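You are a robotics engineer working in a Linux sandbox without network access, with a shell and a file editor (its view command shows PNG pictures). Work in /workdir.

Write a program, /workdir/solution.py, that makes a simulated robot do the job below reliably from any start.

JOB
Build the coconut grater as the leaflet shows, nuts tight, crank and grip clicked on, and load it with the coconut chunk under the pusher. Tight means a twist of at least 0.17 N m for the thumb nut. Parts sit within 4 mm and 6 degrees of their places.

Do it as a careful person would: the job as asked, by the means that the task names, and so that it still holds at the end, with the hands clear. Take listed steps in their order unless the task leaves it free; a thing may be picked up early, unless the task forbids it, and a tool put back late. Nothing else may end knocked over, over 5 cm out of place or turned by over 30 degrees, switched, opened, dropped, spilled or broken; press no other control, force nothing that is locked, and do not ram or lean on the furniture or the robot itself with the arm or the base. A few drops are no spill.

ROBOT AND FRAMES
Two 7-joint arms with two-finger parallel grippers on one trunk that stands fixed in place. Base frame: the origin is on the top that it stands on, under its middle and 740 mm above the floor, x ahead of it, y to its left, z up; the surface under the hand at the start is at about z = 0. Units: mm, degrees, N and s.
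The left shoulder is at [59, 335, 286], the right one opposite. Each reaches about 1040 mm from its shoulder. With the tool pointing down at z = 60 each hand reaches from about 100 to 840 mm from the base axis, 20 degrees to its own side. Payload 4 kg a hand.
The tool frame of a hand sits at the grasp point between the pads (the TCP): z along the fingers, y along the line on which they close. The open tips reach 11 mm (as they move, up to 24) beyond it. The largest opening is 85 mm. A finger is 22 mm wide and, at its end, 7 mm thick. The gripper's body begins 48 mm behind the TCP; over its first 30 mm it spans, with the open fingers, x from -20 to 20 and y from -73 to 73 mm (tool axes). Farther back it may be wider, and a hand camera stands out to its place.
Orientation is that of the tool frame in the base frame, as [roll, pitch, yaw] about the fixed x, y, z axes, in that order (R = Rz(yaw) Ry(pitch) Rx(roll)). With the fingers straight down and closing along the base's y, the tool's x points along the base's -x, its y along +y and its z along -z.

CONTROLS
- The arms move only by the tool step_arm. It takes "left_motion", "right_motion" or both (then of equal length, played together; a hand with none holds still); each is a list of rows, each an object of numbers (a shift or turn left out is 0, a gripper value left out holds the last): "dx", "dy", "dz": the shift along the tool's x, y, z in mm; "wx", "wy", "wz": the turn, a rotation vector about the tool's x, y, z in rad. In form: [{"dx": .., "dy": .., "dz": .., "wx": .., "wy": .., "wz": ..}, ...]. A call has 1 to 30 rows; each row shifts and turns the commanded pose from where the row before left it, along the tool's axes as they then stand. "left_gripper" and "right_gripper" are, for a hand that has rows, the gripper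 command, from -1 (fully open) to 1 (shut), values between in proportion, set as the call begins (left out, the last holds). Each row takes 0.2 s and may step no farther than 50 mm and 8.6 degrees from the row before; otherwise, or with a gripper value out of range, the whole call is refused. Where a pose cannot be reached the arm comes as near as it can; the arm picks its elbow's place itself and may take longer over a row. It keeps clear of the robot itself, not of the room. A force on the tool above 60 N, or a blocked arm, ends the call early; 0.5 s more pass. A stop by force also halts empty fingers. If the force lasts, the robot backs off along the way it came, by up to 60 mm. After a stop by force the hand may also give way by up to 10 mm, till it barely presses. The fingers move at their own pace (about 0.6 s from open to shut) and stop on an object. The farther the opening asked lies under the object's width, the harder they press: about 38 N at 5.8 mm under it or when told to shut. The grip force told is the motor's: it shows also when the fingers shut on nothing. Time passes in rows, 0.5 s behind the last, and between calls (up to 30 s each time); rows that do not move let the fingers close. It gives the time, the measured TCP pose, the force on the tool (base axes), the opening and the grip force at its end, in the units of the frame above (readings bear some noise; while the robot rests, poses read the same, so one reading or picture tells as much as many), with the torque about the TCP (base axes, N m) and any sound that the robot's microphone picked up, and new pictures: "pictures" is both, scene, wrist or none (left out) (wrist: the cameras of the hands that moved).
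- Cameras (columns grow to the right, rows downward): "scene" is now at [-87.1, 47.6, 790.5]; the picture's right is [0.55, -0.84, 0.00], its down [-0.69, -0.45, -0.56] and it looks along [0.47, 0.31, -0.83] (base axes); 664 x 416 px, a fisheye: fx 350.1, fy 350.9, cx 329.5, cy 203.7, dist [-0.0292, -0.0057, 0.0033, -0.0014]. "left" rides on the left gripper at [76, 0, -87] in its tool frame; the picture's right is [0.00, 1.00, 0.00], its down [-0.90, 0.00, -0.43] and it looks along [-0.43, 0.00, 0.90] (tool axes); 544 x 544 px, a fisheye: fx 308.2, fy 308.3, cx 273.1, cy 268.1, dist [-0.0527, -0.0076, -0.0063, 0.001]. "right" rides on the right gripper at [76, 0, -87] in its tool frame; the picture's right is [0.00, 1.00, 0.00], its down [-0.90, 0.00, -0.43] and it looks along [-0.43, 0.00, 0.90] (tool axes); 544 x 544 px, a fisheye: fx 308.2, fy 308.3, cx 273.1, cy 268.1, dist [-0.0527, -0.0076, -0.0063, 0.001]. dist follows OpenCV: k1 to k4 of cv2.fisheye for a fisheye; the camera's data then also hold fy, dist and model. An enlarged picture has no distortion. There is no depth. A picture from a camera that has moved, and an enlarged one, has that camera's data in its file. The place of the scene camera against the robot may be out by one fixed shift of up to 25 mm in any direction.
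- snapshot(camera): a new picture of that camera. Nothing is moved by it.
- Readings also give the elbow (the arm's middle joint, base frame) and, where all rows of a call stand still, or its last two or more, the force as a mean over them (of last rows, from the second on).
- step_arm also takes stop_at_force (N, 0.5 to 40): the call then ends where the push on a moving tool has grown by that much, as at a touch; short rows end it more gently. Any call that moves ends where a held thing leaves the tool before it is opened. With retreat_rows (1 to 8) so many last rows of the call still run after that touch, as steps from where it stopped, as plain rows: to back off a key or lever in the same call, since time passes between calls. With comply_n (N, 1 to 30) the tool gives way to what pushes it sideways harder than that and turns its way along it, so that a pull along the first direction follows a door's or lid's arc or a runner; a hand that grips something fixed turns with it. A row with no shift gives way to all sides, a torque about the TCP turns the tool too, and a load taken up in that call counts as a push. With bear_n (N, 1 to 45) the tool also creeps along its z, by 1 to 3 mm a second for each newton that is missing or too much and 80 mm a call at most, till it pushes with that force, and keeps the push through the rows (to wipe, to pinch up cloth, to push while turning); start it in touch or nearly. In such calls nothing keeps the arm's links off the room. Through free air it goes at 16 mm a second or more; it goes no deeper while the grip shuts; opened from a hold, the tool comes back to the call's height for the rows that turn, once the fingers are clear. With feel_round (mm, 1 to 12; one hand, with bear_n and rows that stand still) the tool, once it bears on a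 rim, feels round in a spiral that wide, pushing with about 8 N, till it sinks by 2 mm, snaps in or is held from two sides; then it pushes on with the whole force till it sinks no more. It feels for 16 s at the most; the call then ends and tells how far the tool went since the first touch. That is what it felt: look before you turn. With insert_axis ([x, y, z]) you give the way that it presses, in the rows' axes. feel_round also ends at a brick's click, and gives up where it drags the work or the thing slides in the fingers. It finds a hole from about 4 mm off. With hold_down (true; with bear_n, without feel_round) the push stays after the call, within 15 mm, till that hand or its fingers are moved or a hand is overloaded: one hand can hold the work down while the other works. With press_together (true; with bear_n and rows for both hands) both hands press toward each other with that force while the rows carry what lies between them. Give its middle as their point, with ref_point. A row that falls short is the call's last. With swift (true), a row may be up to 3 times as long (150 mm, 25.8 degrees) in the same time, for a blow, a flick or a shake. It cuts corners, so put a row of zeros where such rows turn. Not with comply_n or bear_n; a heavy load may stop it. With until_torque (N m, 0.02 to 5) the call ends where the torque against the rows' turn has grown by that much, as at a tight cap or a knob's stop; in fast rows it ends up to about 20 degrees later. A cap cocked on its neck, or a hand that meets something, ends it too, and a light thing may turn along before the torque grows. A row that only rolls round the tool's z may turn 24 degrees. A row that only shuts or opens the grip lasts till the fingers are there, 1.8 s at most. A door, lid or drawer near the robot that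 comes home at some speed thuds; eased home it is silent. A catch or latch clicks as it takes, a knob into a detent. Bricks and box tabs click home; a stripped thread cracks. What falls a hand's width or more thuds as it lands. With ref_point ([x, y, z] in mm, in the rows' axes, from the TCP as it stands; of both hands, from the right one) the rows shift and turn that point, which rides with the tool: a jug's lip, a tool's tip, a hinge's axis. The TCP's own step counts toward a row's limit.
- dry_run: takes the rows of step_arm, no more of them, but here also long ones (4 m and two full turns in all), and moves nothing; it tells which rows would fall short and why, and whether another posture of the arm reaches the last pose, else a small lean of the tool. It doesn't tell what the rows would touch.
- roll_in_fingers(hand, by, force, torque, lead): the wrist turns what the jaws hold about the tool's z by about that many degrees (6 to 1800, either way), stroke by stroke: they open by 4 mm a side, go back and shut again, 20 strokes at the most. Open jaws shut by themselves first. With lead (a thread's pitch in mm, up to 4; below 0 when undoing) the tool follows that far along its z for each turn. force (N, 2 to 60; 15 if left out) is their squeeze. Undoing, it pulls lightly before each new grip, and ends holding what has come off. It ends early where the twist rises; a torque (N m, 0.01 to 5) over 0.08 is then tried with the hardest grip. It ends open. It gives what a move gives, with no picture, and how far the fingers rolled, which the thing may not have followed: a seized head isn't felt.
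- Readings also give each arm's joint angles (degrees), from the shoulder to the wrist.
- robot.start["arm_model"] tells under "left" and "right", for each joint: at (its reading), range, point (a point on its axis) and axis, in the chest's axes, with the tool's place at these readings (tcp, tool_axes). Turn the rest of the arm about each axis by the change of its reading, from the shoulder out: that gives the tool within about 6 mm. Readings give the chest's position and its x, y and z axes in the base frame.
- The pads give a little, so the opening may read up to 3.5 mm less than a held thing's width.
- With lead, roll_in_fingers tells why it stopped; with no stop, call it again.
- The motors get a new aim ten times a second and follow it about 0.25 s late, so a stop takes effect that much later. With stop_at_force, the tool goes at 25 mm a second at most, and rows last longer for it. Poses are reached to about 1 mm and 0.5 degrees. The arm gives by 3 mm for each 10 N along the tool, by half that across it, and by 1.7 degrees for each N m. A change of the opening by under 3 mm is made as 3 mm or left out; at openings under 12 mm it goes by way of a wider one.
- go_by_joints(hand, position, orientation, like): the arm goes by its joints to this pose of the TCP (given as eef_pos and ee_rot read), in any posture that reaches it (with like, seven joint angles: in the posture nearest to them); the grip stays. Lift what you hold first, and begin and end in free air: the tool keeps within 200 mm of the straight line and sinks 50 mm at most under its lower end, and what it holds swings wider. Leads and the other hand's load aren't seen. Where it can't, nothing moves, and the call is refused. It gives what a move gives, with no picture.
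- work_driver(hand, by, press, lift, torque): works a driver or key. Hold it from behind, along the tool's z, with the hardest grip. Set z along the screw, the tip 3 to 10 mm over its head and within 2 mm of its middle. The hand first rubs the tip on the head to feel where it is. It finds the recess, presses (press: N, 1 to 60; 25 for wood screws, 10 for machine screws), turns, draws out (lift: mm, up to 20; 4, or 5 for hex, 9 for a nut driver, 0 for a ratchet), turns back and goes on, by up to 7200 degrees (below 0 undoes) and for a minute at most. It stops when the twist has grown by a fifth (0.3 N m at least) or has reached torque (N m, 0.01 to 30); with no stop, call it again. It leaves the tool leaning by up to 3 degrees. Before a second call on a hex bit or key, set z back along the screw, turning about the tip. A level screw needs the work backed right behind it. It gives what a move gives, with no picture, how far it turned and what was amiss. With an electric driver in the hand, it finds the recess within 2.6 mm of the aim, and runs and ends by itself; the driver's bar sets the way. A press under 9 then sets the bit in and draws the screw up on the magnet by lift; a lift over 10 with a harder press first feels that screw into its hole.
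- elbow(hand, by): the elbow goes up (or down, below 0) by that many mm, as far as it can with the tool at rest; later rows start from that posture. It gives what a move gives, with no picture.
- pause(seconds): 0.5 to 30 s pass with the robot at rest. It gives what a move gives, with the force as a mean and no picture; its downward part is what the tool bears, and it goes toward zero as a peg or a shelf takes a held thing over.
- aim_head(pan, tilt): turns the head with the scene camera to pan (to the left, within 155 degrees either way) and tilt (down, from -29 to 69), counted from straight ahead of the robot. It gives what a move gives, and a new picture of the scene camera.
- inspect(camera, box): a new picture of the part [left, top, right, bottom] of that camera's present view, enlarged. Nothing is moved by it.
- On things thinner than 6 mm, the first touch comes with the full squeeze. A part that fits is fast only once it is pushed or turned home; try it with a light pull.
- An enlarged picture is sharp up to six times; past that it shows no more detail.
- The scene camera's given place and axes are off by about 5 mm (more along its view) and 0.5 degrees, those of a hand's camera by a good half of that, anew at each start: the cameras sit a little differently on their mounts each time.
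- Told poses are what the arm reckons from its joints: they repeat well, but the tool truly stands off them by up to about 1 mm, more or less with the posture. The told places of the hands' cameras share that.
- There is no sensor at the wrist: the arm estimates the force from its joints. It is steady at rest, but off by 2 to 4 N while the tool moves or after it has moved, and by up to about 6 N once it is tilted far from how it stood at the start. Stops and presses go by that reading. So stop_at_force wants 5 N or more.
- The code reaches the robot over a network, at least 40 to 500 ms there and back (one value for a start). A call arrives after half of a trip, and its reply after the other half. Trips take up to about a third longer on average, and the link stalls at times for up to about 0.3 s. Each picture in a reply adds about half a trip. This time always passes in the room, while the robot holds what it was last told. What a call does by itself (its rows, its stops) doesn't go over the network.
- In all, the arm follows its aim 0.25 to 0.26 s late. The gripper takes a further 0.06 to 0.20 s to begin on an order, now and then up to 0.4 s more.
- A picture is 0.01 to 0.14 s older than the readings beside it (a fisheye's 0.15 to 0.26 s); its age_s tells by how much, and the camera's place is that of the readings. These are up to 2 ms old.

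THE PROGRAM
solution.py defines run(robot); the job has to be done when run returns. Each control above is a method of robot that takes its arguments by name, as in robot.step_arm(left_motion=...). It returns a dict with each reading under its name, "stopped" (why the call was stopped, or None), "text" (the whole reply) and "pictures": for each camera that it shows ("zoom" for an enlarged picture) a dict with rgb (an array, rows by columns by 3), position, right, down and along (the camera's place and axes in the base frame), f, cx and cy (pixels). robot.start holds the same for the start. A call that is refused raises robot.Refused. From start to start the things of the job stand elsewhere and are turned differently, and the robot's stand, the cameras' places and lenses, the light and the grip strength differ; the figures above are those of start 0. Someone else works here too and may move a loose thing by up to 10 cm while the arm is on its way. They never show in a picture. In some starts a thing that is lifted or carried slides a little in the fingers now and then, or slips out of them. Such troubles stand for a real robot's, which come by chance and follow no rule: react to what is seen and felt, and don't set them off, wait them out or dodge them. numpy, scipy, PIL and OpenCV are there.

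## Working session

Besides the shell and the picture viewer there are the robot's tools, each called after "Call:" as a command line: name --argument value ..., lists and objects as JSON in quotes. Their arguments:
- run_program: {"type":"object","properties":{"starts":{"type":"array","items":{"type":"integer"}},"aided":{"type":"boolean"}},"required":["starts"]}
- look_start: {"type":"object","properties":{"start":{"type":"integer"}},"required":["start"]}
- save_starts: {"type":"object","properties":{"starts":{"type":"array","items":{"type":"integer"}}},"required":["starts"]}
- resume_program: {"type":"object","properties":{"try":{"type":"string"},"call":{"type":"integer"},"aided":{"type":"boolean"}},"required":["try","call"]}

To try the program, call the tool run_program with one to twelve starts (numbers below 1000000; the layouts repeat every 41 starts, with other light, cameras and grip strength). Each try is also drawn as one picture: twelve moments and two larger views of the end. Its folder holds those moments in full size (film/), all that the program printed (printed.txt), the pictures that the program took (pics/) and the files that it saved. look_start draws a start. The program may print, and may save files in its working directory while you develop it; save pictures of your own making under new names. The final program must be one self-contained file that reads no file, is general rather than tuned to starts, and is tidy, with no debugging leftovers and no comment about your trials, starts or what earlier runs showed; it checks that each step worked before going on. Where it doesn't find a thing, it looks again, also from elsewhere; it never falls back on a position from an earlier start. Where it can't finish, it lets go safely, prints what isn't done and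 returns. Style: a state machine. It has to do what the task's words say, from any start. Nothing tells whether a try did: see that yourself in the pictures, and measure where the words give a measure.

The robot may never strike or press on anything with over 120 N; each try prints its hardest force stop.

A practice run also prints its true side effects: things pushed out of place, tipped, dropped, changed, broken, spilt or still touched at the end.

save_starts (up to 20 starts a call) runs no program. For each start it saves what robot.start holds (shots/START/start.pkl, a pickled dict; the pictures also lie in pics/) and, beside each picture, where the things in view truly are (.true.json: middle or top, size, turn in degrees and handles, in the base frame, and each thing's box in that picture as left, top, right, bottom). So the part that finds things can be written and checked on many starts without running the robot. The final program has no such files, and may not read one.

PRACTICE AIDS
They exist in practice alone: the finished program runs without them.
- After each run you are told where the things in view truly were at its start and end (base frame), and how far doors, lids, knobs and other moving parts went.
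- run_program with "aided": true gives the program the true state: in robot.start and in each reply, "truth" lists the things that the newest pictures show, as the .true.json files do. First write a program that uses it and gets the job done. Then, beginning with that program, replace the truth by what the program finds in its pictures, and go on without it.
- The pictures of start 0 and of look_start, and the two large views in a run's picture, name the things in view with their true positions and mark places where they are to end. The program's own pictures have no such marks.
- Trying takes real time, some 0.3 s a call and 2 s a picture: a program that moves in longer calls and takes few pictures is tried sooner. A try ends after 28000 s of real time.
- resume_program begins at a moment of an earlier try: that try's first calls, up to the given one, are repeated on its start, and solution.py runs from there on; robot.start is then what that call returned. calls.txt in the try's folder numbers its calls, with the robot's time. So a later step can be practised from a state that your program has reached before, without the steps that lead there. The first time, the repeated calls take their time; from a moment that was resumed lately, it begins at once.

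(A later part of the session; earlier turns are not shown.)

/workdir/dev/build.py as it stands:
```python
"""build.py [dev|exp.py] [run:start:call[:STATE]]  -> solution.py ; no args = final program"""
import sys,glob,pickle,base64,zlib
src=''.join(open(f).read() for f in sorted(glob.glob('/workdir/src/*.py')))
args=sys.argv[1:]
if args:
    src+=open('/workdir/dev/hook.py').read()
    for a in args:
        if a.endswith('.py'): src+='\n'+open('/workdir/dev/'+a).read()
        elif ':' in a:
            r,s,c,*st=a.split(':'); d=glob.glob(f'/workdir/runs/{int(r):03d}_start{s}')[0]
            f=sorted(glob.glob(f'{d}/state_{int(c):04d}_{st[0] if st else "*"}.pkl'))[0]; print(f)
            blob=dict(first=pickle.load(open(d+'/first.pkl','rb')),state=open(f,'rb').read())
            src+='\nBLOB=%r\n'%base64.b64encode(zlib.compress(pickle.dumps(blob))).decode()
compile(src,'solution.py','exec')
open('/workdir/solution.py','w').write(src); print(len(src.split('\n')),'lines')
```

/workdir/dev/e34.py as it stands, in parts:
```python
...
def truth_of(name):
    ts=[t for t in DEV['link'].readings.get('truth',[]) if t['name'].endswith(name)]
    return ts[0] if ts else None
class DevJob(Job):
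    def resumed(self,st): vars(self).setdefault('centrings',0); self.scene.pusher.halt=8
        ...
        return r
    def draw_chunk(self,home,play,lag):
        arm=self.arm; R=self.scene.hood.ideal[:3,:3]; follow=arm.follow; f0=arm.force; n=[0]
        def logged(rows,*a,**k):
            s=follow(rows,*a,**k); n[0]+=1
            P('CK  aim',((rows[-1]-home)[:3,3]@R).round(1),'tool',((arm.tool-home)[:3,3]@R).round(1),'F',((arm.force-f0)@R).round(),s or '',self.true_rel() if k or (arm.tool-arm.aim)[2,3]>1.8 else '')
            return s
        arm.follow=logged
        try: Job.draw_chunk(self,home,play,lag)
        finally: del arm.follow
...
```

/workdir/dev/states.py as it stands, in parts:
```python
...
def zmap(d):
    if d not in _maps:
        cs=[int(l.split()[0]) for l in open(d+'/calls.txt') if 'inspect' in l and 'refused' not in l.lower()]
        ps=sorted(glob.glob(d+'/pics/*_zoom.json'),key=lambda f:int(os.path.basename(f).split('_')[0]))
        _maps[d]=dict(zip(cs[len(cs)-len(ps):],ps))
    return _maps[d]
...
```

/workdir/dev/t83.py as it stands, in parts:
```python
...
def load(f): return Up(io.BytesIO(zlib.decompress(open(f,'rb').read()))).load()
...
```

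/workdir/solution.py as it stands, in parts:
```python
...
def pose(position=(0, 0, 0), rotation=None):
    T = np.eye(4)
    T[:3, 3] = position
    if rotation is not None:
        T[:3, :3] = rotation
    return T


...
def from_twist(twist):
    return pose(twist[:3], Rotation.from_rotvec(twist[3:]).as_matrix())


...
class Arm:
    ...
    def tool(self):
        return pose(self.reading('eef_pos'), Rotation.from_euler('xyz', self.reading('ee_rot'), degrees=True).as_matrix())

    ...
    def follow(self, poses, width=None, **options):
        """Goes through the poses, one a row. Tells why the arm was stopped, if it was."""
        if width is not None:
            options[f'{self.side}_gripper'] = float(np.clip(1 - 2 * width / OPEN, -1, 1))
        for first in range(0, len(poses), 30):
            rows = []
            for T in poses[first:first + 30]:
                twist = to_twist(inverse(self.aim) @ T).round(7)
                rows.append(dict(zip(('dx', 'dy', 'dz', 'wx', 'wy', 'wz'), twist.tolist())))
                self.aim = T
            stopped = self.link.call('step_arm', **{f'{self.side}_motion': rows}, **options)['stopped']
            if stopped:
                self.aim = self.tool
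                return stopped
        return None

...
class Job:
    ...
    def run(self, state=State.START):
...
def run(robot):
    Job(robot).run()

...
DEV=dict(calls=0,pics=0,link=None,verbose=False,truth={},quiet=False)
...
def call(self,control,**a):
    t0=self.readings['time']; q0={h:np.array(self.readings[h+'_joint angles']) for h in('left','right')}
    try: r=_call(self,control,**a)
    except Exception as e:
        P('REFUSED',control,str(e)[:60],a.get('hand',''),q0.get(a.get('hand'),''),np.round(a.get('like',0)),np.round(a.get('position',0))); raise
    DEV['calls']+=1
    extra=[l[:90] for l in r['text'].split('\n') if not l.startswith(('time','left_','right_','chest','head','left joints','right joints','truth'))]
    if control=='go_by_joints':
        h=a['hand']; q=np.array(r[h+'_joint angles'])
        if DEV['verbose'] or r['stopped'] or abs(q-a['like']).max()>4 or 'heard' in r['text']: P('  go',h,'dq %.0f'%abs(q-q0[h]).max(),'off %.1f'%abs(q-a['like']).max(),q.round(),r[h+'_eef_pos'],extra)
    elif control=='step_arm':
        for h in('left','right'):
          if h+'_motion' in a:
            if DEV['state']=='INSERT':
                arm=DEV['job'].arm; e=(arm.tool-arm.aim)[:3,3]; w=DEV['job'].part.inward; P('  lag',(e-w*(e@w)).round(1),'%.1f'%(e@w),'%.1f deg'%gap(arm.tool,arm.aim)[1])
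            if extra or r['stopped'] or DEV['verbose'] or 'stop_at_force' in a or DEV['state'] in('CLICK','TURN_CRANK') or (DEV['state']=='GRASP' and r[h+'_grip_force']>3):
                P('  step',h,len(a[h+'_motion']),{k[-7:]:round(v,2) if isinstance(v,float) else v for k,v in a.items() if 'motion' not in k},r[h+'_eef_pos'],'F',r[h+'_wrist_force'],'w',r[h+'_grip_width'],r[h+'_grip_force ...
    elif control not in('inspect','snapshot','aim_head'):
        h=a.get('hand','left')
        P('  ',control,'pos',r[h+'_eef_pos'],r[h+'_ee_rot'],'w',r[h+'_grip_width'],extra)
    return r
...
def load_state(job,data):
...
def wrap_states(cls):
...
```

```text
  File "solution.py", line 3179, in seat_pusher
    self.draw_chunk(self.home, 1.5)
    ~~~~~~~~~~~~~~~^^^^^^^^^^^^^^^^
TypeError: DevJob.draw_chunk() missing 1 required positional argument: 'lag'

[746] DEV LIMIT
[746] Not done: pusher
drops 0

start 305: the program ran to its end; ended at 1374 s after 640 calls; force stops 0; side effects: grater pusher is still touched; picture: runs/067_start305/film.png
truly, at the start (base frame, mm): green grater base middle [377.0, 198.0, 23.0], turned -89.0 degrees; white catch bowl middle [442.0, 500.0, 21.0], turned 55.0 degrees; square post middle [502.0, 209.0, 51.0], turned 35.0 degrees; lock pin middle [250.0, 157.0, 9.0], turned -111.0 degrees; drum cradle middle [295.0, 354.0, 35.0], turned -87.0 degrees; grater drum middle [504.0, 74.0, 46.0], turned 100.0 degrees; feed hood middle [126.0, 200.0, 39.0], turned -4.0 degrees; coconut chunk middle [271.0, 423.0, 12.0], turned -12.0 degrees; wooden pusher middle [200.0, -49.0, 35.0], turned -148.0 degrees; thumb nut middle [301.0, -55.0, 12.0], turned -128.0 degrees; thumb nut middle [347.0, 19.0, 12.0], turned 12.0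 degrees; grater crank middle [407.0, -34.0, 11.0], turned -109.0 degrees; crank grip middle [257.0, 85.0, 11.0], turned -93.0 degrees; brass top nut middle [380.0, -170.0, 11.0], turned -90.0 degrees; rusty cone middle [450.0, -170.0, 26.0], turned -90.0 degrees; scrap tin middle [260.0, -205.0, 11.0], turned -90.0 degrees
truly, at the end (base frame, mm): green grater base middle [377.0, 198.0, 23.0], turned -89.0 degrees; white catch bowl middle [378.0, 232.0, 37.0], turned 175.0 degrees; square post middle [378.0, 158.0, 67.0], turned 91.0 degrees; lock pin middle [369.0, 158.0, 32.0], turned -88.0 degrees; drum cradle middle [379.0, 159.0, 136.0], turned -89.0 degrees; grater drum middle [379.0, 145.0, 151.0], turned 180.0 degrees; feed hood middle [378.0, 158.0, 190.0], turned -89.0 degrees; coconut chunk middle [374.0, 160.0, 188.0], turned 179.0 degrees; wooden pusher middle [378.0, 158.0, 241.0], turned -89.0 degrees; thumb nut middle [323.0, 157.0, 171.0], turned -105.0 degrees; thumb nut middle [435.0, 160.0, 171.0], turned 42.0 degrees; grater crank middle [380.0, 97.0, 117.0], turned 34.0 degrees; crank grip middle [381.0, 82.0, 82.0], turned -22.0 degrees; coconut grater leaflet middle [684.0, 230.0, 133.0], turned -90.0 degrees; brass top nut middle [380.0, -170.0, 11.0], turned -90.0 degrees; rusty cone middle [450.0, -170.0, 26.0], turned -90.0 degrees
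[617] centre_chunk: DevJob.draw_chunk() missing 1 required positional argument: 'lag'
Traceback (most recent call last):
  File "solution.py", line 2568, in run
    state = getattr(self, state.name.lower())()
  File "solution.py", line 3358, in g
    return f(self)
  File "solution.py", line 3169, in centre_chunk
    self.draw_chunk(home, 3.5)
    ~~~~~~~~~~~~~~~^^^^^^^^^^^
TypeError: DevJob.draw_chunk() missing 1 required positional argument: 'lag'

[638] seat_pusher: DevJob.draw_chunk() missing 1 required positional argument: 'lag'
Traceback (most recent call last):
  File "solution.py", line 2568, in run
    state = getattr(self, state.name.lower())()
  File "solution.py", line 3358, in g
    return f(self)
  File "solution.py", line 3179, in seat_pusher
    self.draw_chunk(self.home, 1.5)
    ~~~~~~~~~~~~~~~^^^^^^^^^^^^^^^^
TypeError: DevJob.draw_chunk() missing 1 required positional argument: 'lag'

[638] DEV LIMIT
[638] Not done: pusher
drops 0

start 308: the program ran to its end; ended at 1273 s after 667 calls; force stops 0; side effects: grater pusher is still touched; picture: runs/067_start308/film.png
truly, at the start (base frame, mm): green grater base middle [399.0, 103.0, 23.0], turned -98.0 degrees; white catch bowl middle [430.0, 305.0, 21.0], turned 60.0 degrees; square post middle [505.0, 83.0, 51.0], turned -86.0 degrees; lock pin middle [123.0, 51.0, 9.0], turned 96.0 degrees; drum cradle middle [286.0, 284.0, 35.0], turned -98.0 degrees; grater drum middle [148.0, 114.0, 46.0], turned -95.0 degrees; feed hood middle [125.0, 236.0, 39.0], turned -95.0 degrees; coconut chunk middle [153.0, 339.0, 12.0], turned -128.0 degrees; wooden pusher middle [255.0, -163.0, 35.0], turned -59.0 degrees; thumb nut middle [315.0, -157.0, 12.0], turned 12.0 degrees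; thumb nut middle [313.0, -97.0, 12.0], turned -147.0 degrees; grater crank middle [273.0, 60.0, 11.0], turned 91.0 degrees; crank grip middle [383.0, -61.0, 11.0], turned 78.0 degrees; coconut grater leaflet middle [634.0, 130.0, 133.0], turned -90.0 degrees; pimento mill leaflet middle [634.0, -340.0, 133.0], turned -90.0 degrees; rusty cone middle [400.0, -270.0, 26.0], turned -90.0 degrees
truly, at the end (base frame, mm): green grater base middle [399.0, 103.0, 23.0], turned -98.0 degrees; white catch bowl middle [404.0, 136.0, 37.0], turned 140.0 degrees; square post middle [393.0, 64.0, 67.0], turned -98.0 degrees; lock pin middle [384.0, 65.0, 32.0], turned -97.0 degrees; drum cradle middle [394.0, 64.0, 136.0], turned -98.0 degrees; grater drum middle [392.0, 51.0, 151.0], turned 171.0 degrees; feed hood middle [393.0, 63.0, 190.0], turned -98.0 degrees; coconut chunk middle [393.0, 62.0, 187.0], turned 168.0 degrees; wooden pusher middle [393.0, 63.0, 242.0], turned 172.0 degrees; thumb nut middle [338.0, 72.0, 171.0], turned -8.0 degrees; thumb nut middle [449.0, 56.0, 171.0], turned -120.0 degrees; grater crank middle [384.0, 3.0, 117.0], turned 167.0 degrees; crank grip middle [380.0, -12.0, 82.0], turned -8.0 degrees; coconut grater leaflet middle [634.0, 130.0, 133.0], turned -90.0 degrees; rusty cone middle [400.0, -270.0, 26.0], turned -90.0 degrees; brass top nut middle [330.0, -270.0, 11.0], turned -90.0 degrees
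[93] grasp: the catch bowl is not between the fingers
[646] centre_chunk: DevJob.draw_chunk() missing 1 required positional argument: 'lag'
Traceback (most recent call last):
  File "solution.py", line 2568, in run
    state = getattr(self, state.name.lower())()
  File "solution.py", line 3358, in g
    return f(self)
  File "solution.py", line 3169, in centre_chunk
    self.draw_chunk(home, 3.5)
    ~~~~~~~~~~~~~~~^^^^^^^^^^^
TypeError: DevJob.draw_chunk() missing 1 required positional argument: 'lag'

[666] seat_pusher: DevJob.draw_chunk() missing 1 required positional argument: 'lag'
Traceback (most recent call last):
  File "solution.py", line 2568, in run
    state = getattr(self, state.name.lower())()
  File "solution.py", line 3358, in g
    return f(self)
  File "solution.py", line 3179, in seat_pusher
    self.draw_chunk(self.home, 1.5)
    ~~~~~~~~~~~~~~~^^^^^^^^^^^^^^^^
TypeError: DevJob.draw_chunk() missing 1 required positional argument: 'lag'

[666] DEV LIMIT
[666] Not done: pusher
drops 0

start 311: the program ran to its end; ended at 1421 s after 735 calls; force stops 0; side effects: grater pusher is still touched; picture: runs/067_start311/film.png
truly, at the start (base frame, mm): green grater base middle [342.0, 197.0, 23.0], turned -88.0 degrees; white catch bowl middle [370.0, 473.0, 21.0], turned -151.0 degrees; square post middle [445.0, 284.0, 51.0], turned -35.0 degrees; lock pin middle [169.0, 362.0, 9.0], turned 7.0 degrees; drum cradle middle [315.0, 357.0, 35.0], turned -89.0 degrees; grater drum middle [308.0, 44.0, 46.0], turned -63.0 degrees; feed hood middle [177.0, 466.0, 39.0], turned 83.0 degrees; coconut chunk middle [433.0, 334.0, 12.0], turned -105.0 degrees; wooden pusher middle [105.0, -47.0, 35.0], turned -24.0 degrees;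 thumb nut middle [432.0, 9.0, 12.0], turned -102.0 degrees; thumb nut middle [227.0, 147.0, 12.0], turned -146.0 degrees; grater crank middle [390.0, -90.0, 11.0], turned 161.0 degrees; crank grip middle [226.0, 19.0, 11.0], turned -95.0 degrees; rusty cone middle [350.0, -170.0, 26.0], turned -90.0 degrees; brass top nut middle [280.0, -170.0, 11.0], turned -90.0 degrees; coconut grater leaflet middle [584.0, 230.0, 133.0], turned -90.0 degrees
truly, at the end (base frame, mm): green grater base middle [342.0, 197.0, 23.0], turned -88.0 degrees; white catch bowl middle [341.0, 230.0, 37.0], turned -116.0 degrees; square post middle [344.0, 158.0, 67.0], turned -88.0 degrees; lock pin middle [335.0, 157.0, 32.0], turned -88.0 degrees; drum cradle middle [344.0, 158.0, 136.0], turned -88.0 degrees; grater drum middle [344.0, 145.0, 150.0], turned 3.0 degrees; feed hood middle [344.0, 157.0, 190.0], turned -88.0 degrees; coconut chunk middle [345.0, 156.0, 187.0], turned -179.0 degrees; wooden pusher middle [343.0, 157.0, 239.0], turned 2.0 degrees; thumb nut middle [400.0, 160.0, 171.0], turned -21.0 degrees; thumb nut middle [288.0, 156.0, 171.0], turned 114.0 degrees; grater crank middle [346.0, 97.0, 117.0], turned 111.0 degrees; crank grip middle [346.0, 81.0, 82.0], turned 1.0 degrees; coconut grater leaflet middle [584.0, 230.0, 133.0], turned -90.0 degrees; rusty cone middle [350.0, -170.0, 26.0], turned -90.0 degrees; brass top nut middle [280.0, -170.0, 11.0], turned -90.0 degrees
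[89] grasp: the catch bowl is not where it was
[264] lift: the left arm did not get through (stopped in row 4 (left hand): the held thing left the tool; the commanded pose is now the measured one)
[544] carry: the right arm was stopped on its way (stopped (right hand): the held thing left the tool; the commanded pose is now the measured one)
[583] lift: the right arm did not get through (stopped in row 6 (right hand): the held thing left the tool; the commanded pose is now the measured one)
[715] centre_chunk: DevJob.draw_chunk() missing 1 required positional argument: 'lag'
Traceback (most recent call last):
  File "solution.py", line 2568, in run
    state = getattr(self, state.name.lower())()
  File "solution.py", line 3358, in g
    return f(self)
  File "solution.py", line 3169, in centre_chunk
    self.draw_chunk(home, 3.5)
    ~~~~~~~~~~~~~~~^^^^^^^^^^^
TypeError: DevJob.draw_chunk() missing 1 required positional argument: 'lag'

[734] seat_pusher: DevJob.draw_chunk() missing 1 required positional argument: 'lag'
Traceback (most recent call last):
  File "solution.py", line 2568, in run
    state = getattr(self, state.name.lower())()
  File "solution.py", line 3358, in g
    return f(self)
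  File "solution.py", line 3179, in seat_pusher
    self.draw_chunk(self.home, 1.5)
    ~~~~~~~~~~~~~~~^^^^^^^^^^^^^^^^
TypeError: DevJob.draw_chunk() missing 1 required positional argument: 'lag'

[734] DEV LIMIT
[734] Not done: pusher
drops 0

start 315: the program ran to its end; ended at 1346 s after 610 calls; force stops 0; side effects: grater pusher is still touched; picture: runs/067_start315/film.png
truly, at the start (base frame, mm): green grater base middle [395.0, 123.0, 23.0], turned -84.0 degrees; white catch bowl middle [406.0, 416.0, 21.0], turned 68.0 degrees; square post middle [503.0, 11.0, 51.0], turned -68.0 degrees; lock pin middle [312.0, -53.0, 9.0], turned 161.0 degrees; drum cradle middle [453.0, 293.0, 35.0], turned -87.0 degrees; grater drum middle [231.0, 53.0, 46.0], turned 160.0 degrees; feed hood middle [188.0, 403.0, 39.0], turned 96.0 degrees; coconut chunk middle [542.0, 154.0, 12.0], turned 98.0 degrees; wooden pusher middle [249.0, -15.0, 35.0], turned -97.0 degrees; thumb nut middle [358.0, -150.0, 12.0], turned -145.0 degrees; thumb nut middle [298.0, -125.0, 12.0], turned 45.0 degrees; grater crank middle [199.0, -120.0, 11.0], turned -172.0 degrees; crank grip middle [457.0, -68.0, 11.0], turned 53.0 degrees; rusty cone middle [450.0, -220.0, 26.0], turned -90.0 degrees; brass top nut middle [380.0, -220.0, 11.0], turned -90.0 degrees; pimento mill middle [400.0, -330.0, 81.0], turned -90.0 degrees
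truly, at the end (base frame, mm): green grater base middle [395.0, 124.0, 23.0], turned -84.0 degrees; white catch bowl middle [392.0, 156.0, 37.0], turned 107.0 degrees; square post middle [399.0, 84.0, 67.0], turned -84.0 degrees; lock pin middle [390.0, 83.0, 32.0], turned -84.0 degrees; drum cradle middle [399.0, 85.0, 136.0], turned -85.0 degrees; grater drum middle [401.0, 71.0, 151.0], turned -175.0 degrees; feed hood middle [399.0, 84.0, 190.0], turned -84.0 degrees; coconut chunk middle [400.0, 86.0, 187.0], turned 95.0 degrees; wooden pusher middle [399.0, 85.0, 241.0], turned -84.0 degrees; thumb nut middle [343.0, 80.0, 171.0], turned 121.0 degrees; thumb nut middle [455.0, 90.0, 171.0], turned 135.0 degrees; grater crank middle [407.0, 23.0, 117.0], turned 11.0 degrees; crank grip middle [411.0, 8.0, 82.0], turned 3.0 degrees; coconut grater leaflet middle [684.0, 180.0, 133.0], turned -90.0 degrees; rusty cone middle [450.0, -220.0, 26.0], turned -90.0 degrees; brass top nut middle [380.0, -220.0, 11.0], turned -90.0 degrees
[590] centre_chunk: DevJob.draw_chunk() missing 1 required positional argument: 'lag'
Traceback (most recent call last):
  File "solution.py", line 2568, in run
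    state = getattr(self, state.name.lower())()
  File "solution.py", line 3358, in g
    return f(self)
  File "solution.py", line 3169, in centre_chunk
    self.draw_chunk(home, 3.5)
    ~~~~~~~~~~~~~~~^^^^^^^^^^^
TypeError: DevJob.draw_chunk() missing 1 required positional argument: 'lag'

[609] seat_pusher: DevJob.draw_chunk() missing 1 required positional argument: 'lag'
Traceback (most recent call last):
  File "solution.py", line 2568, in run
    state = getattr(self, state.name.lower())()
  File "solution.py", line 3358, in g
    return f(self)
  File "solution.py", line 3179, in seat_pusher
    self.draw_chunk(self.home, 1.5)
    ~~~~~~~~~~~~~~~^^^^^^^^^^^^^^^^
TypeError: DevJob.draw_chunk() missing 1 required positional argument: 'lag'

[609] DEV LIMIT
[609] Not done: pusher
drops 0

start 318: the program ran to its end; ended at 1427 s after 702 calls; force stops 0; side effects: grater pusher is still touched; picture: runs/067_start318/film.png
truly, at the start (base frame, mm): green grater base middle [421.0, 105.0, 23.0], turned -103.0 degrees; white catch bowl middle [508.0, 342.0, 21.0], turned 129.0 degrees; square post middle [404.0, 290.0, 51.0], turned -140.0 degrees; lock pin middle [144.0, -73.0, 9.0], turned -137.0 degrees; drum cradle middle [199.0, 327.0, 35.0], turned -70.0 degrees; grater drum middle [244.0, -54.0, 46.0], turned 69.0 degrees; feed hood middle [200.0, 142.0, 39.0], turned 10.0 degrees; coconut chunk middle [534.0, 217.0, 12.0], turned 39.0 degrees; wooden pusher middle [545.0, 53.0, 35.0], turned -72.0 degrees; thumb nut middle [338.0, -96.0, 12.0], turned -166.0 degrees; thumb nut middle [274.0, 143.0, 12.0], turned -88.0 degrees; grater crank middle [455.0, -64.0, 11.0], turned 145.0 degrees; crank grip middle [540.0, -73.0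, 11.0], turned -106.0 degrees; rusty cone middle [450.0, -220.0, 26.0], turned -90.0 degrees; brass top nut middle [380.0, -220.0, 11.0], turned -90.0 degrees; coconut grater leaflet middle [684.0, 180.0, 133.0], turned -90.0 degrees
truly, at the end (base frame, mm): green grater base middle [421.0, 105.0, 23.0], turned -103.0 degrees; white catch bowl middle [429.0, 137.0, 37.0], turned 150.0 degrees; square post middle [413.0, 66.0, 67.0], turned 77.0 degrees; lock pin middle [404.0, 68.0, 32.0], turned -103.0 degrees; drum cradle middle [413.0, 66.0, 136.0], turned -103.0 degrees; grater drum middle [411.0, 54.0, 151.0], turned -13.0 degrees; feed hood middle [413.0, 65.0, 190.0], turned -103.0 degrees; coconut chunk middle [410.0, 64.0, 187.0], turned -9.0 degrees; wooden pusher middle [412.0, 66.0, 241.0], turned -12.0 degrees; thumb nut middle [468.0, 54.0, 171.0], turned -116.0 degrees; thumb nut middle [359.0, 79.0, 171.0], turned -143.0 degrees; grater crank middle [400.0, 7.0, 117.0], turned 102.0 degrees; crank grip middle [396.0, -8.0, 82.0], turned -17.0 degrees; coconut grater leaflet middle [684.0, 180.0, 133.0], turned -90.0 degrees; rusty cone middle [450.0, -220.0, 26.0], turned -90.0 degrees; brass top nut middle [380.0, -220.0, 11.0], turned -90.0 degrees
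[135] lift: the left arm did not get through (stopped in row 4 (left hand): the held thing left the tool; the commanded pose is now the measured one)
[505] lift: the right arm did not get through (stopped in row 9 (right hand): the held thing left the tool; the commanded pose is now the measured one)
[654] centre_chunk: DevJob.draw_chunk() missing 1 required positional argument: 'lag'
Traceback (most recent call last):
  File "solution.py", line 2568, in run
    state = getattr(self, state.name.lower())()
  File "solution.py", line 3358, in g
    return f(self)
  File "solution.py", line 3169, in centre_chunk
    self.draw_chunk(home, 3.5)
    ~~~~~~~~~~~~~~~^^^^^^^^^^^
TypeError: DevJob.draw_chunk() missing 1 required positional argument: 'lag'

[701] seat_pusher: DevJob.draw_chunk() missing 1 required positional argument: 'lag'
Traceback (most recent call last):
  File "solution.py", line 2568, in run
    state = getattr(self, state.name.lower())()
  File "solution.py", line 3358, in g
    return f(self)
  File "solution.py", line 3179, in seat_pusher
    self.draw_chunk(self.home, 1.5)
    ~~~~~~~~~~~~~~~^^^^^^^^^^^^^^^^
TypeError: DevJob.draw_chunk() missing 1 required positional argument: 'lag'

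[701] DEV LIMIT
[701] Not done: pusher
drops 0
```

```bash
cd /workdir; cp dev/solution_060.py solution.py; sed -i 's/home,play,lag)/home,play)/g' dev/e34.py; for d in runs/067*; do echo -n "${d: -3} "; grep -E "CK see" $d/log.txt | sed -e 's/  */ /g' -e 's/^\[[0-9]* [0-9]*s\] //' -e 's/\[ /[/g' -e 's/ \]/]/g' | cut -c1-170; grep -A2 "CENTRE_CHUNK" $d/log.txt | grep step | cut -c1-130; done; wc dev/fake.py; sed -n 1,40p dev/fake.py
```

```text
288 CK see True 0.81 0.99 [1. -5.5 0.1] tilt 10 toolx [0. -1.] | hood [0.3 0.1] y-0 chunk [1.2 -3.4] y0 t8
[588 1126s]   step right 8 {'t_force': 8} [374.1, 53.8, 230.5] F [-0.1, 1.6, -0.2] w 0.0 23.9 
290 CK see True 0.91 0.99 [1.9 -0.1 -2.2] tilt 0 toolx [-1. -0.] | hood [-0.4 -0.1] y0 chunk [2. 0.] y-2 t2
[618 1383s]   step right 8 {'t_force': 8} [421.4, 104.8, 228.9] F [-0.3, 0.1, -1.1] w 0.0 23.8 
293 CK see True 0.91 0.99 [-1.6 5.7 0.2] tilt 10 toolx [0. 1.] | hood [-1.2 0.9] y0 chunk [-1.9 3.1] y0 t12
[590 1281s]   step left 8 {'t_force': 8} [484.3, 136.4, 228.5] F [-0.5, 0.8, -0.6] w 0.0 24.0 
295 CK see True 0.89 0.97 [-4.2 4.8 0.3] tilt 6 toolx [-1. -0.] | hood [-0.8 -0.1] y-0 chunk [-4. 4.] y0 t10
[610 1182s]   step left 8 {'t_force': 8} [421.2, 106.3, 230.1] F [0.6, 0.2, 1.4] w 0.0 26.9 
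297 CK see True 0.85 0.97 [-2.3 5.4 0.2] tilt 9 toolx [0. 1.] | hood [-0.8 0.6] y-0 chunk [-2.2 4.5] y0 t5
[611 1462s]   step left 8 {'t_force': 8} [434.5, 241.8, 229.5] F [0.0, 0.4, 3.6] w 0.0 26.6 
300 CK see True 0.86 1.00 [1.1 0.5 0.4] tilt 0 toolx [1. 0.] | hood [-0.2 -0.1] y-0 chunk [1. 0.] y0 t2
302 CK see True 0.85 0.98 [-0. 4.8 5.3] tilt 9 toolx [-1. -0.] | hood [-0.2 0.4] y-0 chunk [0.2 3.] y5 t5
[725 1391s]   step right 8 {'t_force': 8} [409.4, 92.4, 229.9] F [-1.2, 0.1, 0.3] w 0.0 26.1 
305 CK see True 0.89 0.99 [-1.9 -5.7 -1.4] tilt 10 toolx [1. -0.] | hood [-0.2 0.7] y-1 chunk [-2.1 -3.9] y-2 t6
[617 1337s]   step left 8 {'t_force': 8} [378.6, 158.7, 229.7] F [1.1, 2.2, -0.1] w 0.0 27.0 
308 CK see True 0.88 0.98 [1.6 -0.6 -3.3] tilt 1 toolx [-1. -0.] | hood [0.1 -0.1] y0 chunk [1. 0.1] y-3 t4
[646 1237s]   step right 8 {'t_force': 8} [394.7, 63.5, 230.2] F [1.7, 1.1, -0.5] w 0.0 27.8 
311 CK see True 0.87 1.00 [1.8 1.2 -1.] tilt 0 toolx [-0. 1.] | hood [-0. 0.7] y-0 chunk [1. 1.] y-1 t2
[715 1390s]   step left 8 {'t_force': 8} [343.8, 157.6, 229.9] F [-0.8, -1.1, 0.5] w 0.0 28.3 
315 CK see True 0.90 1.00 [-1.5 1. -0.3] tilt 1 toolx [-1. 0.] | hood [-0.3 0.1] y0 chunk [-1.9 1.2] y-1 t2
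[590 1310s]   step left 8 {'t_force': 8} [398.7, 85.7, 230.5] F [-0.9, 1.8, -1.8] w 0.0 26.0 
318 CK see True 0.91 1.00 [1.9 -4.3 3.3] tilt 9 toolx [0. 1.] | hood [0.3 1.] y-1 chunk [1.6 -2.7] y4 t8
[654 1342s]   step left 8 {'t_force': 8} [413.5, 66.4, 228.8] F [-0.4, -1.2, -1.3] w 0.0 26.4 
 13  41 903 dev/fake.py
# offline helpers: a scene from start 0's fitted poses, arms without a robot
class FakeRobot:
    class Refused(Exception): pass
    def __init__(s,start): s.start=start
def start0_poses(sc):
    P=sc.parts; k=lambda i:P[i].kind
    up=lambda x,y,a=0:shift(x,y,0)@turn(Z,a)
    poses=[up(435,200.1,-91.1),up(436.9,444.1),up(529.1,353,112.4),up(160.3,171)@k(3).rests[0]@turn(Y,180),up(294.7,297.4,20.1),up(387.5,-48.5),up(261.2,448,122.9),
      up(367.3,56.3),up(304,-87),up(257,7.3,54.3)@k(9).rests[0],up(208.9,-0.2,-66)@k(10).rests[0],up(530.7,202.7,-72),up(465.2,1,170.9)]
    for p,T in zip(P,poses): p.pose=T
def dev_room(sc,nx,ny):
    ys=np.arange(ny-318,ny+712,3); sc.furnish(ys,np.full(len(ys),nx+207.))
    sc.clutter=Solids().add(shift(nx,ny),[box((-42,-172,0),(82,-48,162)),rod(14,0,22),rod(17,0,53,70,0),box((-172,-87,0),(-68,17,23)),rod(17,0,55,-110,-180),box((-45,-255,0),(55,-215,40))])
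```

```bash
cd /workdir; ls runs/067_start295/pics | tail -8; ls runs/067_start295/state* | tail -12 | tr '\n' ' '; grep -n -E "^ *(60[5-9]|610)" runs/067_start295/calls.txt | cut -c1-200; f=$(ls runs/067_start295/pics/*.json | tail -1); cat $f | head -c 600; grep -n "class View" -A22 src/d_view.py
```

```text
680_zoom.json
680_zoom.png
681_zoom.json
681_zoom.png
682_zoom.json
682_zoom.png
685_scene.json
685_scene.png
runs/067_start295/state_0598_INSERT.pkl runs/067_start295/state_0600_RELEASE.pkl runs/067_start295/state_0604_VERIFY.pkl runs/067_start295/state_0605_CHOOSE.pkl runs/067_start295/state_0610_RECOVER.pkl runs/067_start295/state_0613_CHOOSE.pkl runs/067_start295/state_0615_GRASP.pkl runs/067_start295/state_0623_CARRY.pkl runs/067_start295/state_0625_ALIGN.pkl runs/067_start295/state_0628_INSERT.pkl runs/067_start295/state_0630_DONE.pkl runs/067_start295/state_0630_RECOVER.pkl 605:605 1174.0 s inspect
606:606 1176.3 s go_by_joints
607:607 1177.9 s step_arm
608:608 1178.0 s inspect
609:609 1180.3 s step_arm
610:610 1182.5 s step_arm
{"position": [-79.8, 10.8, 784.6], "right": [0.133, -0.9911, 0.0], "down": [-0.8583, -0.1152, -0.5], "along": [0.4956, 0.0665, -0.866], "f": 350.1, "cx": 329.5, "cy": 203.7, "fy": 350.9, "dist": [-0.0292, -0.0057, 0.0033, -0.0014], "model": "fisheye", "age_s": 0.171}5:class View:
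6-    """A picture with its camera; mount is the correction of the camera's told pose."""
7-
8-    def __init__(self, picture, mount=None):
9-        axes = np.column_stack([picture['right'], picture['down'], picture['along']])
10-        self.told = pose(picture['position'], Rotation.from_matrix(axes).as_matrix())
11-        self.pose = self.told if mount is None else self.told @ mount
12-        self.focal = np.array([picture['f'], picture.get('fy', picture['f'])], float)
13-        self.centre = np.array([picture['cx'], picture['cy']], float)
14-        self.dist = picture.get('dist') if picture.get('model') == 'fisheye' else None
15-        self.rgb = np.ascontiguousarray(picture['rgb'][..., :3])
16-        self.size = np.array(self.rgb.shape[1::-1])
17-        self.screens = np.zeros((0, 3, 3))
18-        self.cache = {}
19-
20-    @property
21-    def eye(self):
22-        return self.pose[:3, 3]
23-
24-    def project(self, points):
25-        p = (np.asarray(points, float) - self.eye) @ self.pose[:3, :3]
26-        if self.dist is None:
27-            return p[..., :2] / np.maximum(p[..., 2:], 1e-3) * self.focal + self.centre
```

```bash
cd /workdir; cat > dev/smoke.py <<'E'
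# offline: runs the dev build in solution.py through the centring states with an ideal robot
import os,json,glob,sys
os.makedirs('/tmp/smoke',exist_ok=True); os.chdir('/tmp/smoke')
import types; M=types.ModuleType('sol'); sys.modules['sol']=M; exec(open('/workdir/solution.py').read(),vars(M)); globals().update({k:v for k,v in vars(M).items() if not k.startswith('__')})
D='/workdir/runs/067_start295'
zooms=[(f,json.load(open(f))) for f in sorted(glob.glob(D+'/pics/*_zoom.json'))[-22:]]
class Fake:
    class Refused(Exception): pass
    def __init__(s): s.start=pickle.load(open(D+'/first.pkl','rb')); s.r={}
    def reply(s,**k): return {**s.r,'text':'','stopped':None,**k}
    def put(s,h,T): s.r[h+'_eef_pos']=T[:3,3].tolist(); s.r[h+'_ee_rot']=Rotation.from_matrix(T[:3,:3]).as_euler('xyz',degrees=True).tolist()
    def step_arm(s,**a):
        for h in('left','right'):
            if h+'_motion' not in a: continue
            assert 1<=len(a[h+'_motion'])<=30; json.dumps(a)
            T=pose(s.r[h+'_eef_pos'],Rotation.from_euler('xyz',s.r[h+'_ee_rot'],degrees=True).as_matrix())
            for row in a[h+'_motion']:
                t=np.array(list(row.values())); assert np.linalg.norm(t[:3])<=50 and np.degrees(np.linalg.norm(t[3:]))<=8.6,t
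                T=T@from_twist(t)
            s.put(h,T)
            if h+'_gripper' in a: s.r[h+'_grip_width']=(1-a[h+'_gripper'])*42.5
        return s.reply()
    def go_by_joints(s,hand,position,orientation,like): s.r.update({hand+'_eef_pos':position,hand+'_ee_rot':orientation,hand+'_joint angles':like}); return s.reply()
    def snapshot(s,camera): return s.reply()
    def inspect(s,camera,box):
        arm=DEV['job'].arms[camera=='right']; eye=(arm.tool@arm.camera)[:3,3]
        f,j=min(zooms,key=lambda z:np.linalg.norm(z[1]['position']-eye))
        return s.reply(pictures={'zoom':{**j,'rgb':np.array(Image.open(f[:-4]+'png'))}})
cls=M.DevJob; wrap_states(cls)
for name,stop in(('state_0605_CHOOSE.pkl','GRASP'),('state_0628_INSERT.pkl','DONE')):
    robot=Fake(); job=cls(robot); DEV['job']=job; DEV['link']=job.link
    st=load_state(job,open(D+'/'+name,'rb').read()); robot.r=dict(DEV['readings']); job.link.readings.update(robot.r); job.resumed(st)
    DEV['stop']=lambda j,s:s.name==stop
    job.run(st)
E
python3 dev/build.py dev e34.py && python3 dev/smoke.py; grep -v "locate\|lag\|step" /tmp/smoke/log.txt | sed -e 's/  */ /g' | cut -c1-110 | uniq | awk 'NR<14 || NR>32'
```

```text
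3429 lines
[652] Not done: pusher
[645] The grater is built and loaded.
[605 1174s] CHOOSE 
[605 1174s] GO_TO_CHUNK coconut chunk 
[607 1174s] CHECK_CHUNK coconut chunk 
[608 1174s] CK see True 0.89 0.97 [-4.2 4.8 0.3] tilt 6 toolx [-1. -0.] | hood [-0.8 -0.1] y-0 chunk [-4. 4.] 
[608 1174s] CENTRE_CHUNK coconut chunk 
[611 1174s] CK aim [-2.1 2.4 7. ] tool [-2.1 2.4 7. ] F [0. 0. 0.] 
[612 1174s] CK aim [-2.1 2.4 1. ] tool [-2.1 2.4 1. ] F [0. 0. 0.] 
[613 1174s] CK aim [-2.1 2.4 -0.2] tool [-2.1 2.4 -0.2] F [0. 0. 0.] 
[614 1174s] CK aim [-2.1 2.4 -1.4] tool [-2.1 2.4 -1.4] F [0. 0. 0.] 
[615 1174s] CK aim [-2.1 2.4 -2.6] tool [-2.1 2.4 -2.6] F [0. 0. 0.] 
[616 1174s] CK aim [-2.1 2.4 -3.8] tool [-2.1 2.4 -3.8] F [0. 0. 0.] 
[618 1174s] CK aim [ 3.1 -3.4 -3.8] tool [ 3.1 -3.4 -3.8] F [0. 0. 0.] hood [-0.8 -0.1] y-0 chunk [-4. 4.] y0 
[621 1174s] CHECK_CHUNK coconut chunk 
[649 1174s] CHECK_CHUNK coconut chunk 
[650 1174s] CK see True 0.89 0.96 [-4.2 5.5 0. ] tilt 10 toolx [-1. -0.] | hood [-0.8 -0.1] y-0 chunk [-4. 4.]
[650 1174s] CHOOSE 
[650 1174s] APPROACH pusher 
[652 1174s] GRASP pusher left 0.9 [0.0, 0.0, -1.0]
[652 1174s] !! Not done: pusher
[628 1212s] INSERT pusher 
[630 1212s] SEAT_PUSHER pusher 
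[631 1212s] CK aim [-1.5 1.5 7. ] tool [-1.5 1.5 7. ] F [0. 0. 0.] 
[632 1212s] CK aim [-1.5 1.5 1. ] tool [-1.5 1.5 1. ] F [0. 0. 0.] 
[633 1212s] CK aim [-1.5 1.5 -0.2] tool [-1.5 1.5 -0.2] F [0. 0. 0.] 
[634 1212s] CK aim [-1.5 1.5 -1.4] tool [-1.5 1.5 -1.4] F [0. 0. 0.] 
[635 1212s] CK aim [-1.5 1.5 -2.6] tool [-1.5 1.5 -2.6] F [0. 0. 0.] 
[636 1212s] CK aim [-1.5 1.5 -3.8] tool [-1.5 1.5 -3.8] F [0. 0. 0.] 
[638 1212s] CK aim [ 3.5 -3.5 -3.8] tool [ 3.5 -3.5 -3.8] F [0. 0. 0.] hood [-0.8 -0.1] y-0 chunk [-4. 4.] y0 
[638 1212s] RELEASE pusher 
[642 1212s] VERIFY pusher 
[643 1212s] CHOOSE 
[643 1212s] FINISH pusher 
[644 1212s] CK end hood [-0.8 -0.1] y-0 chunk [-4. 4.] y0 t10
[645 1212s] !! The grater is built and loaded.
```

```bash
cd /workdir; grep -c "def draw_chunk(self,home,play)" solution.py; grep -c BLOB= solution.py
```

```text
1
0
```

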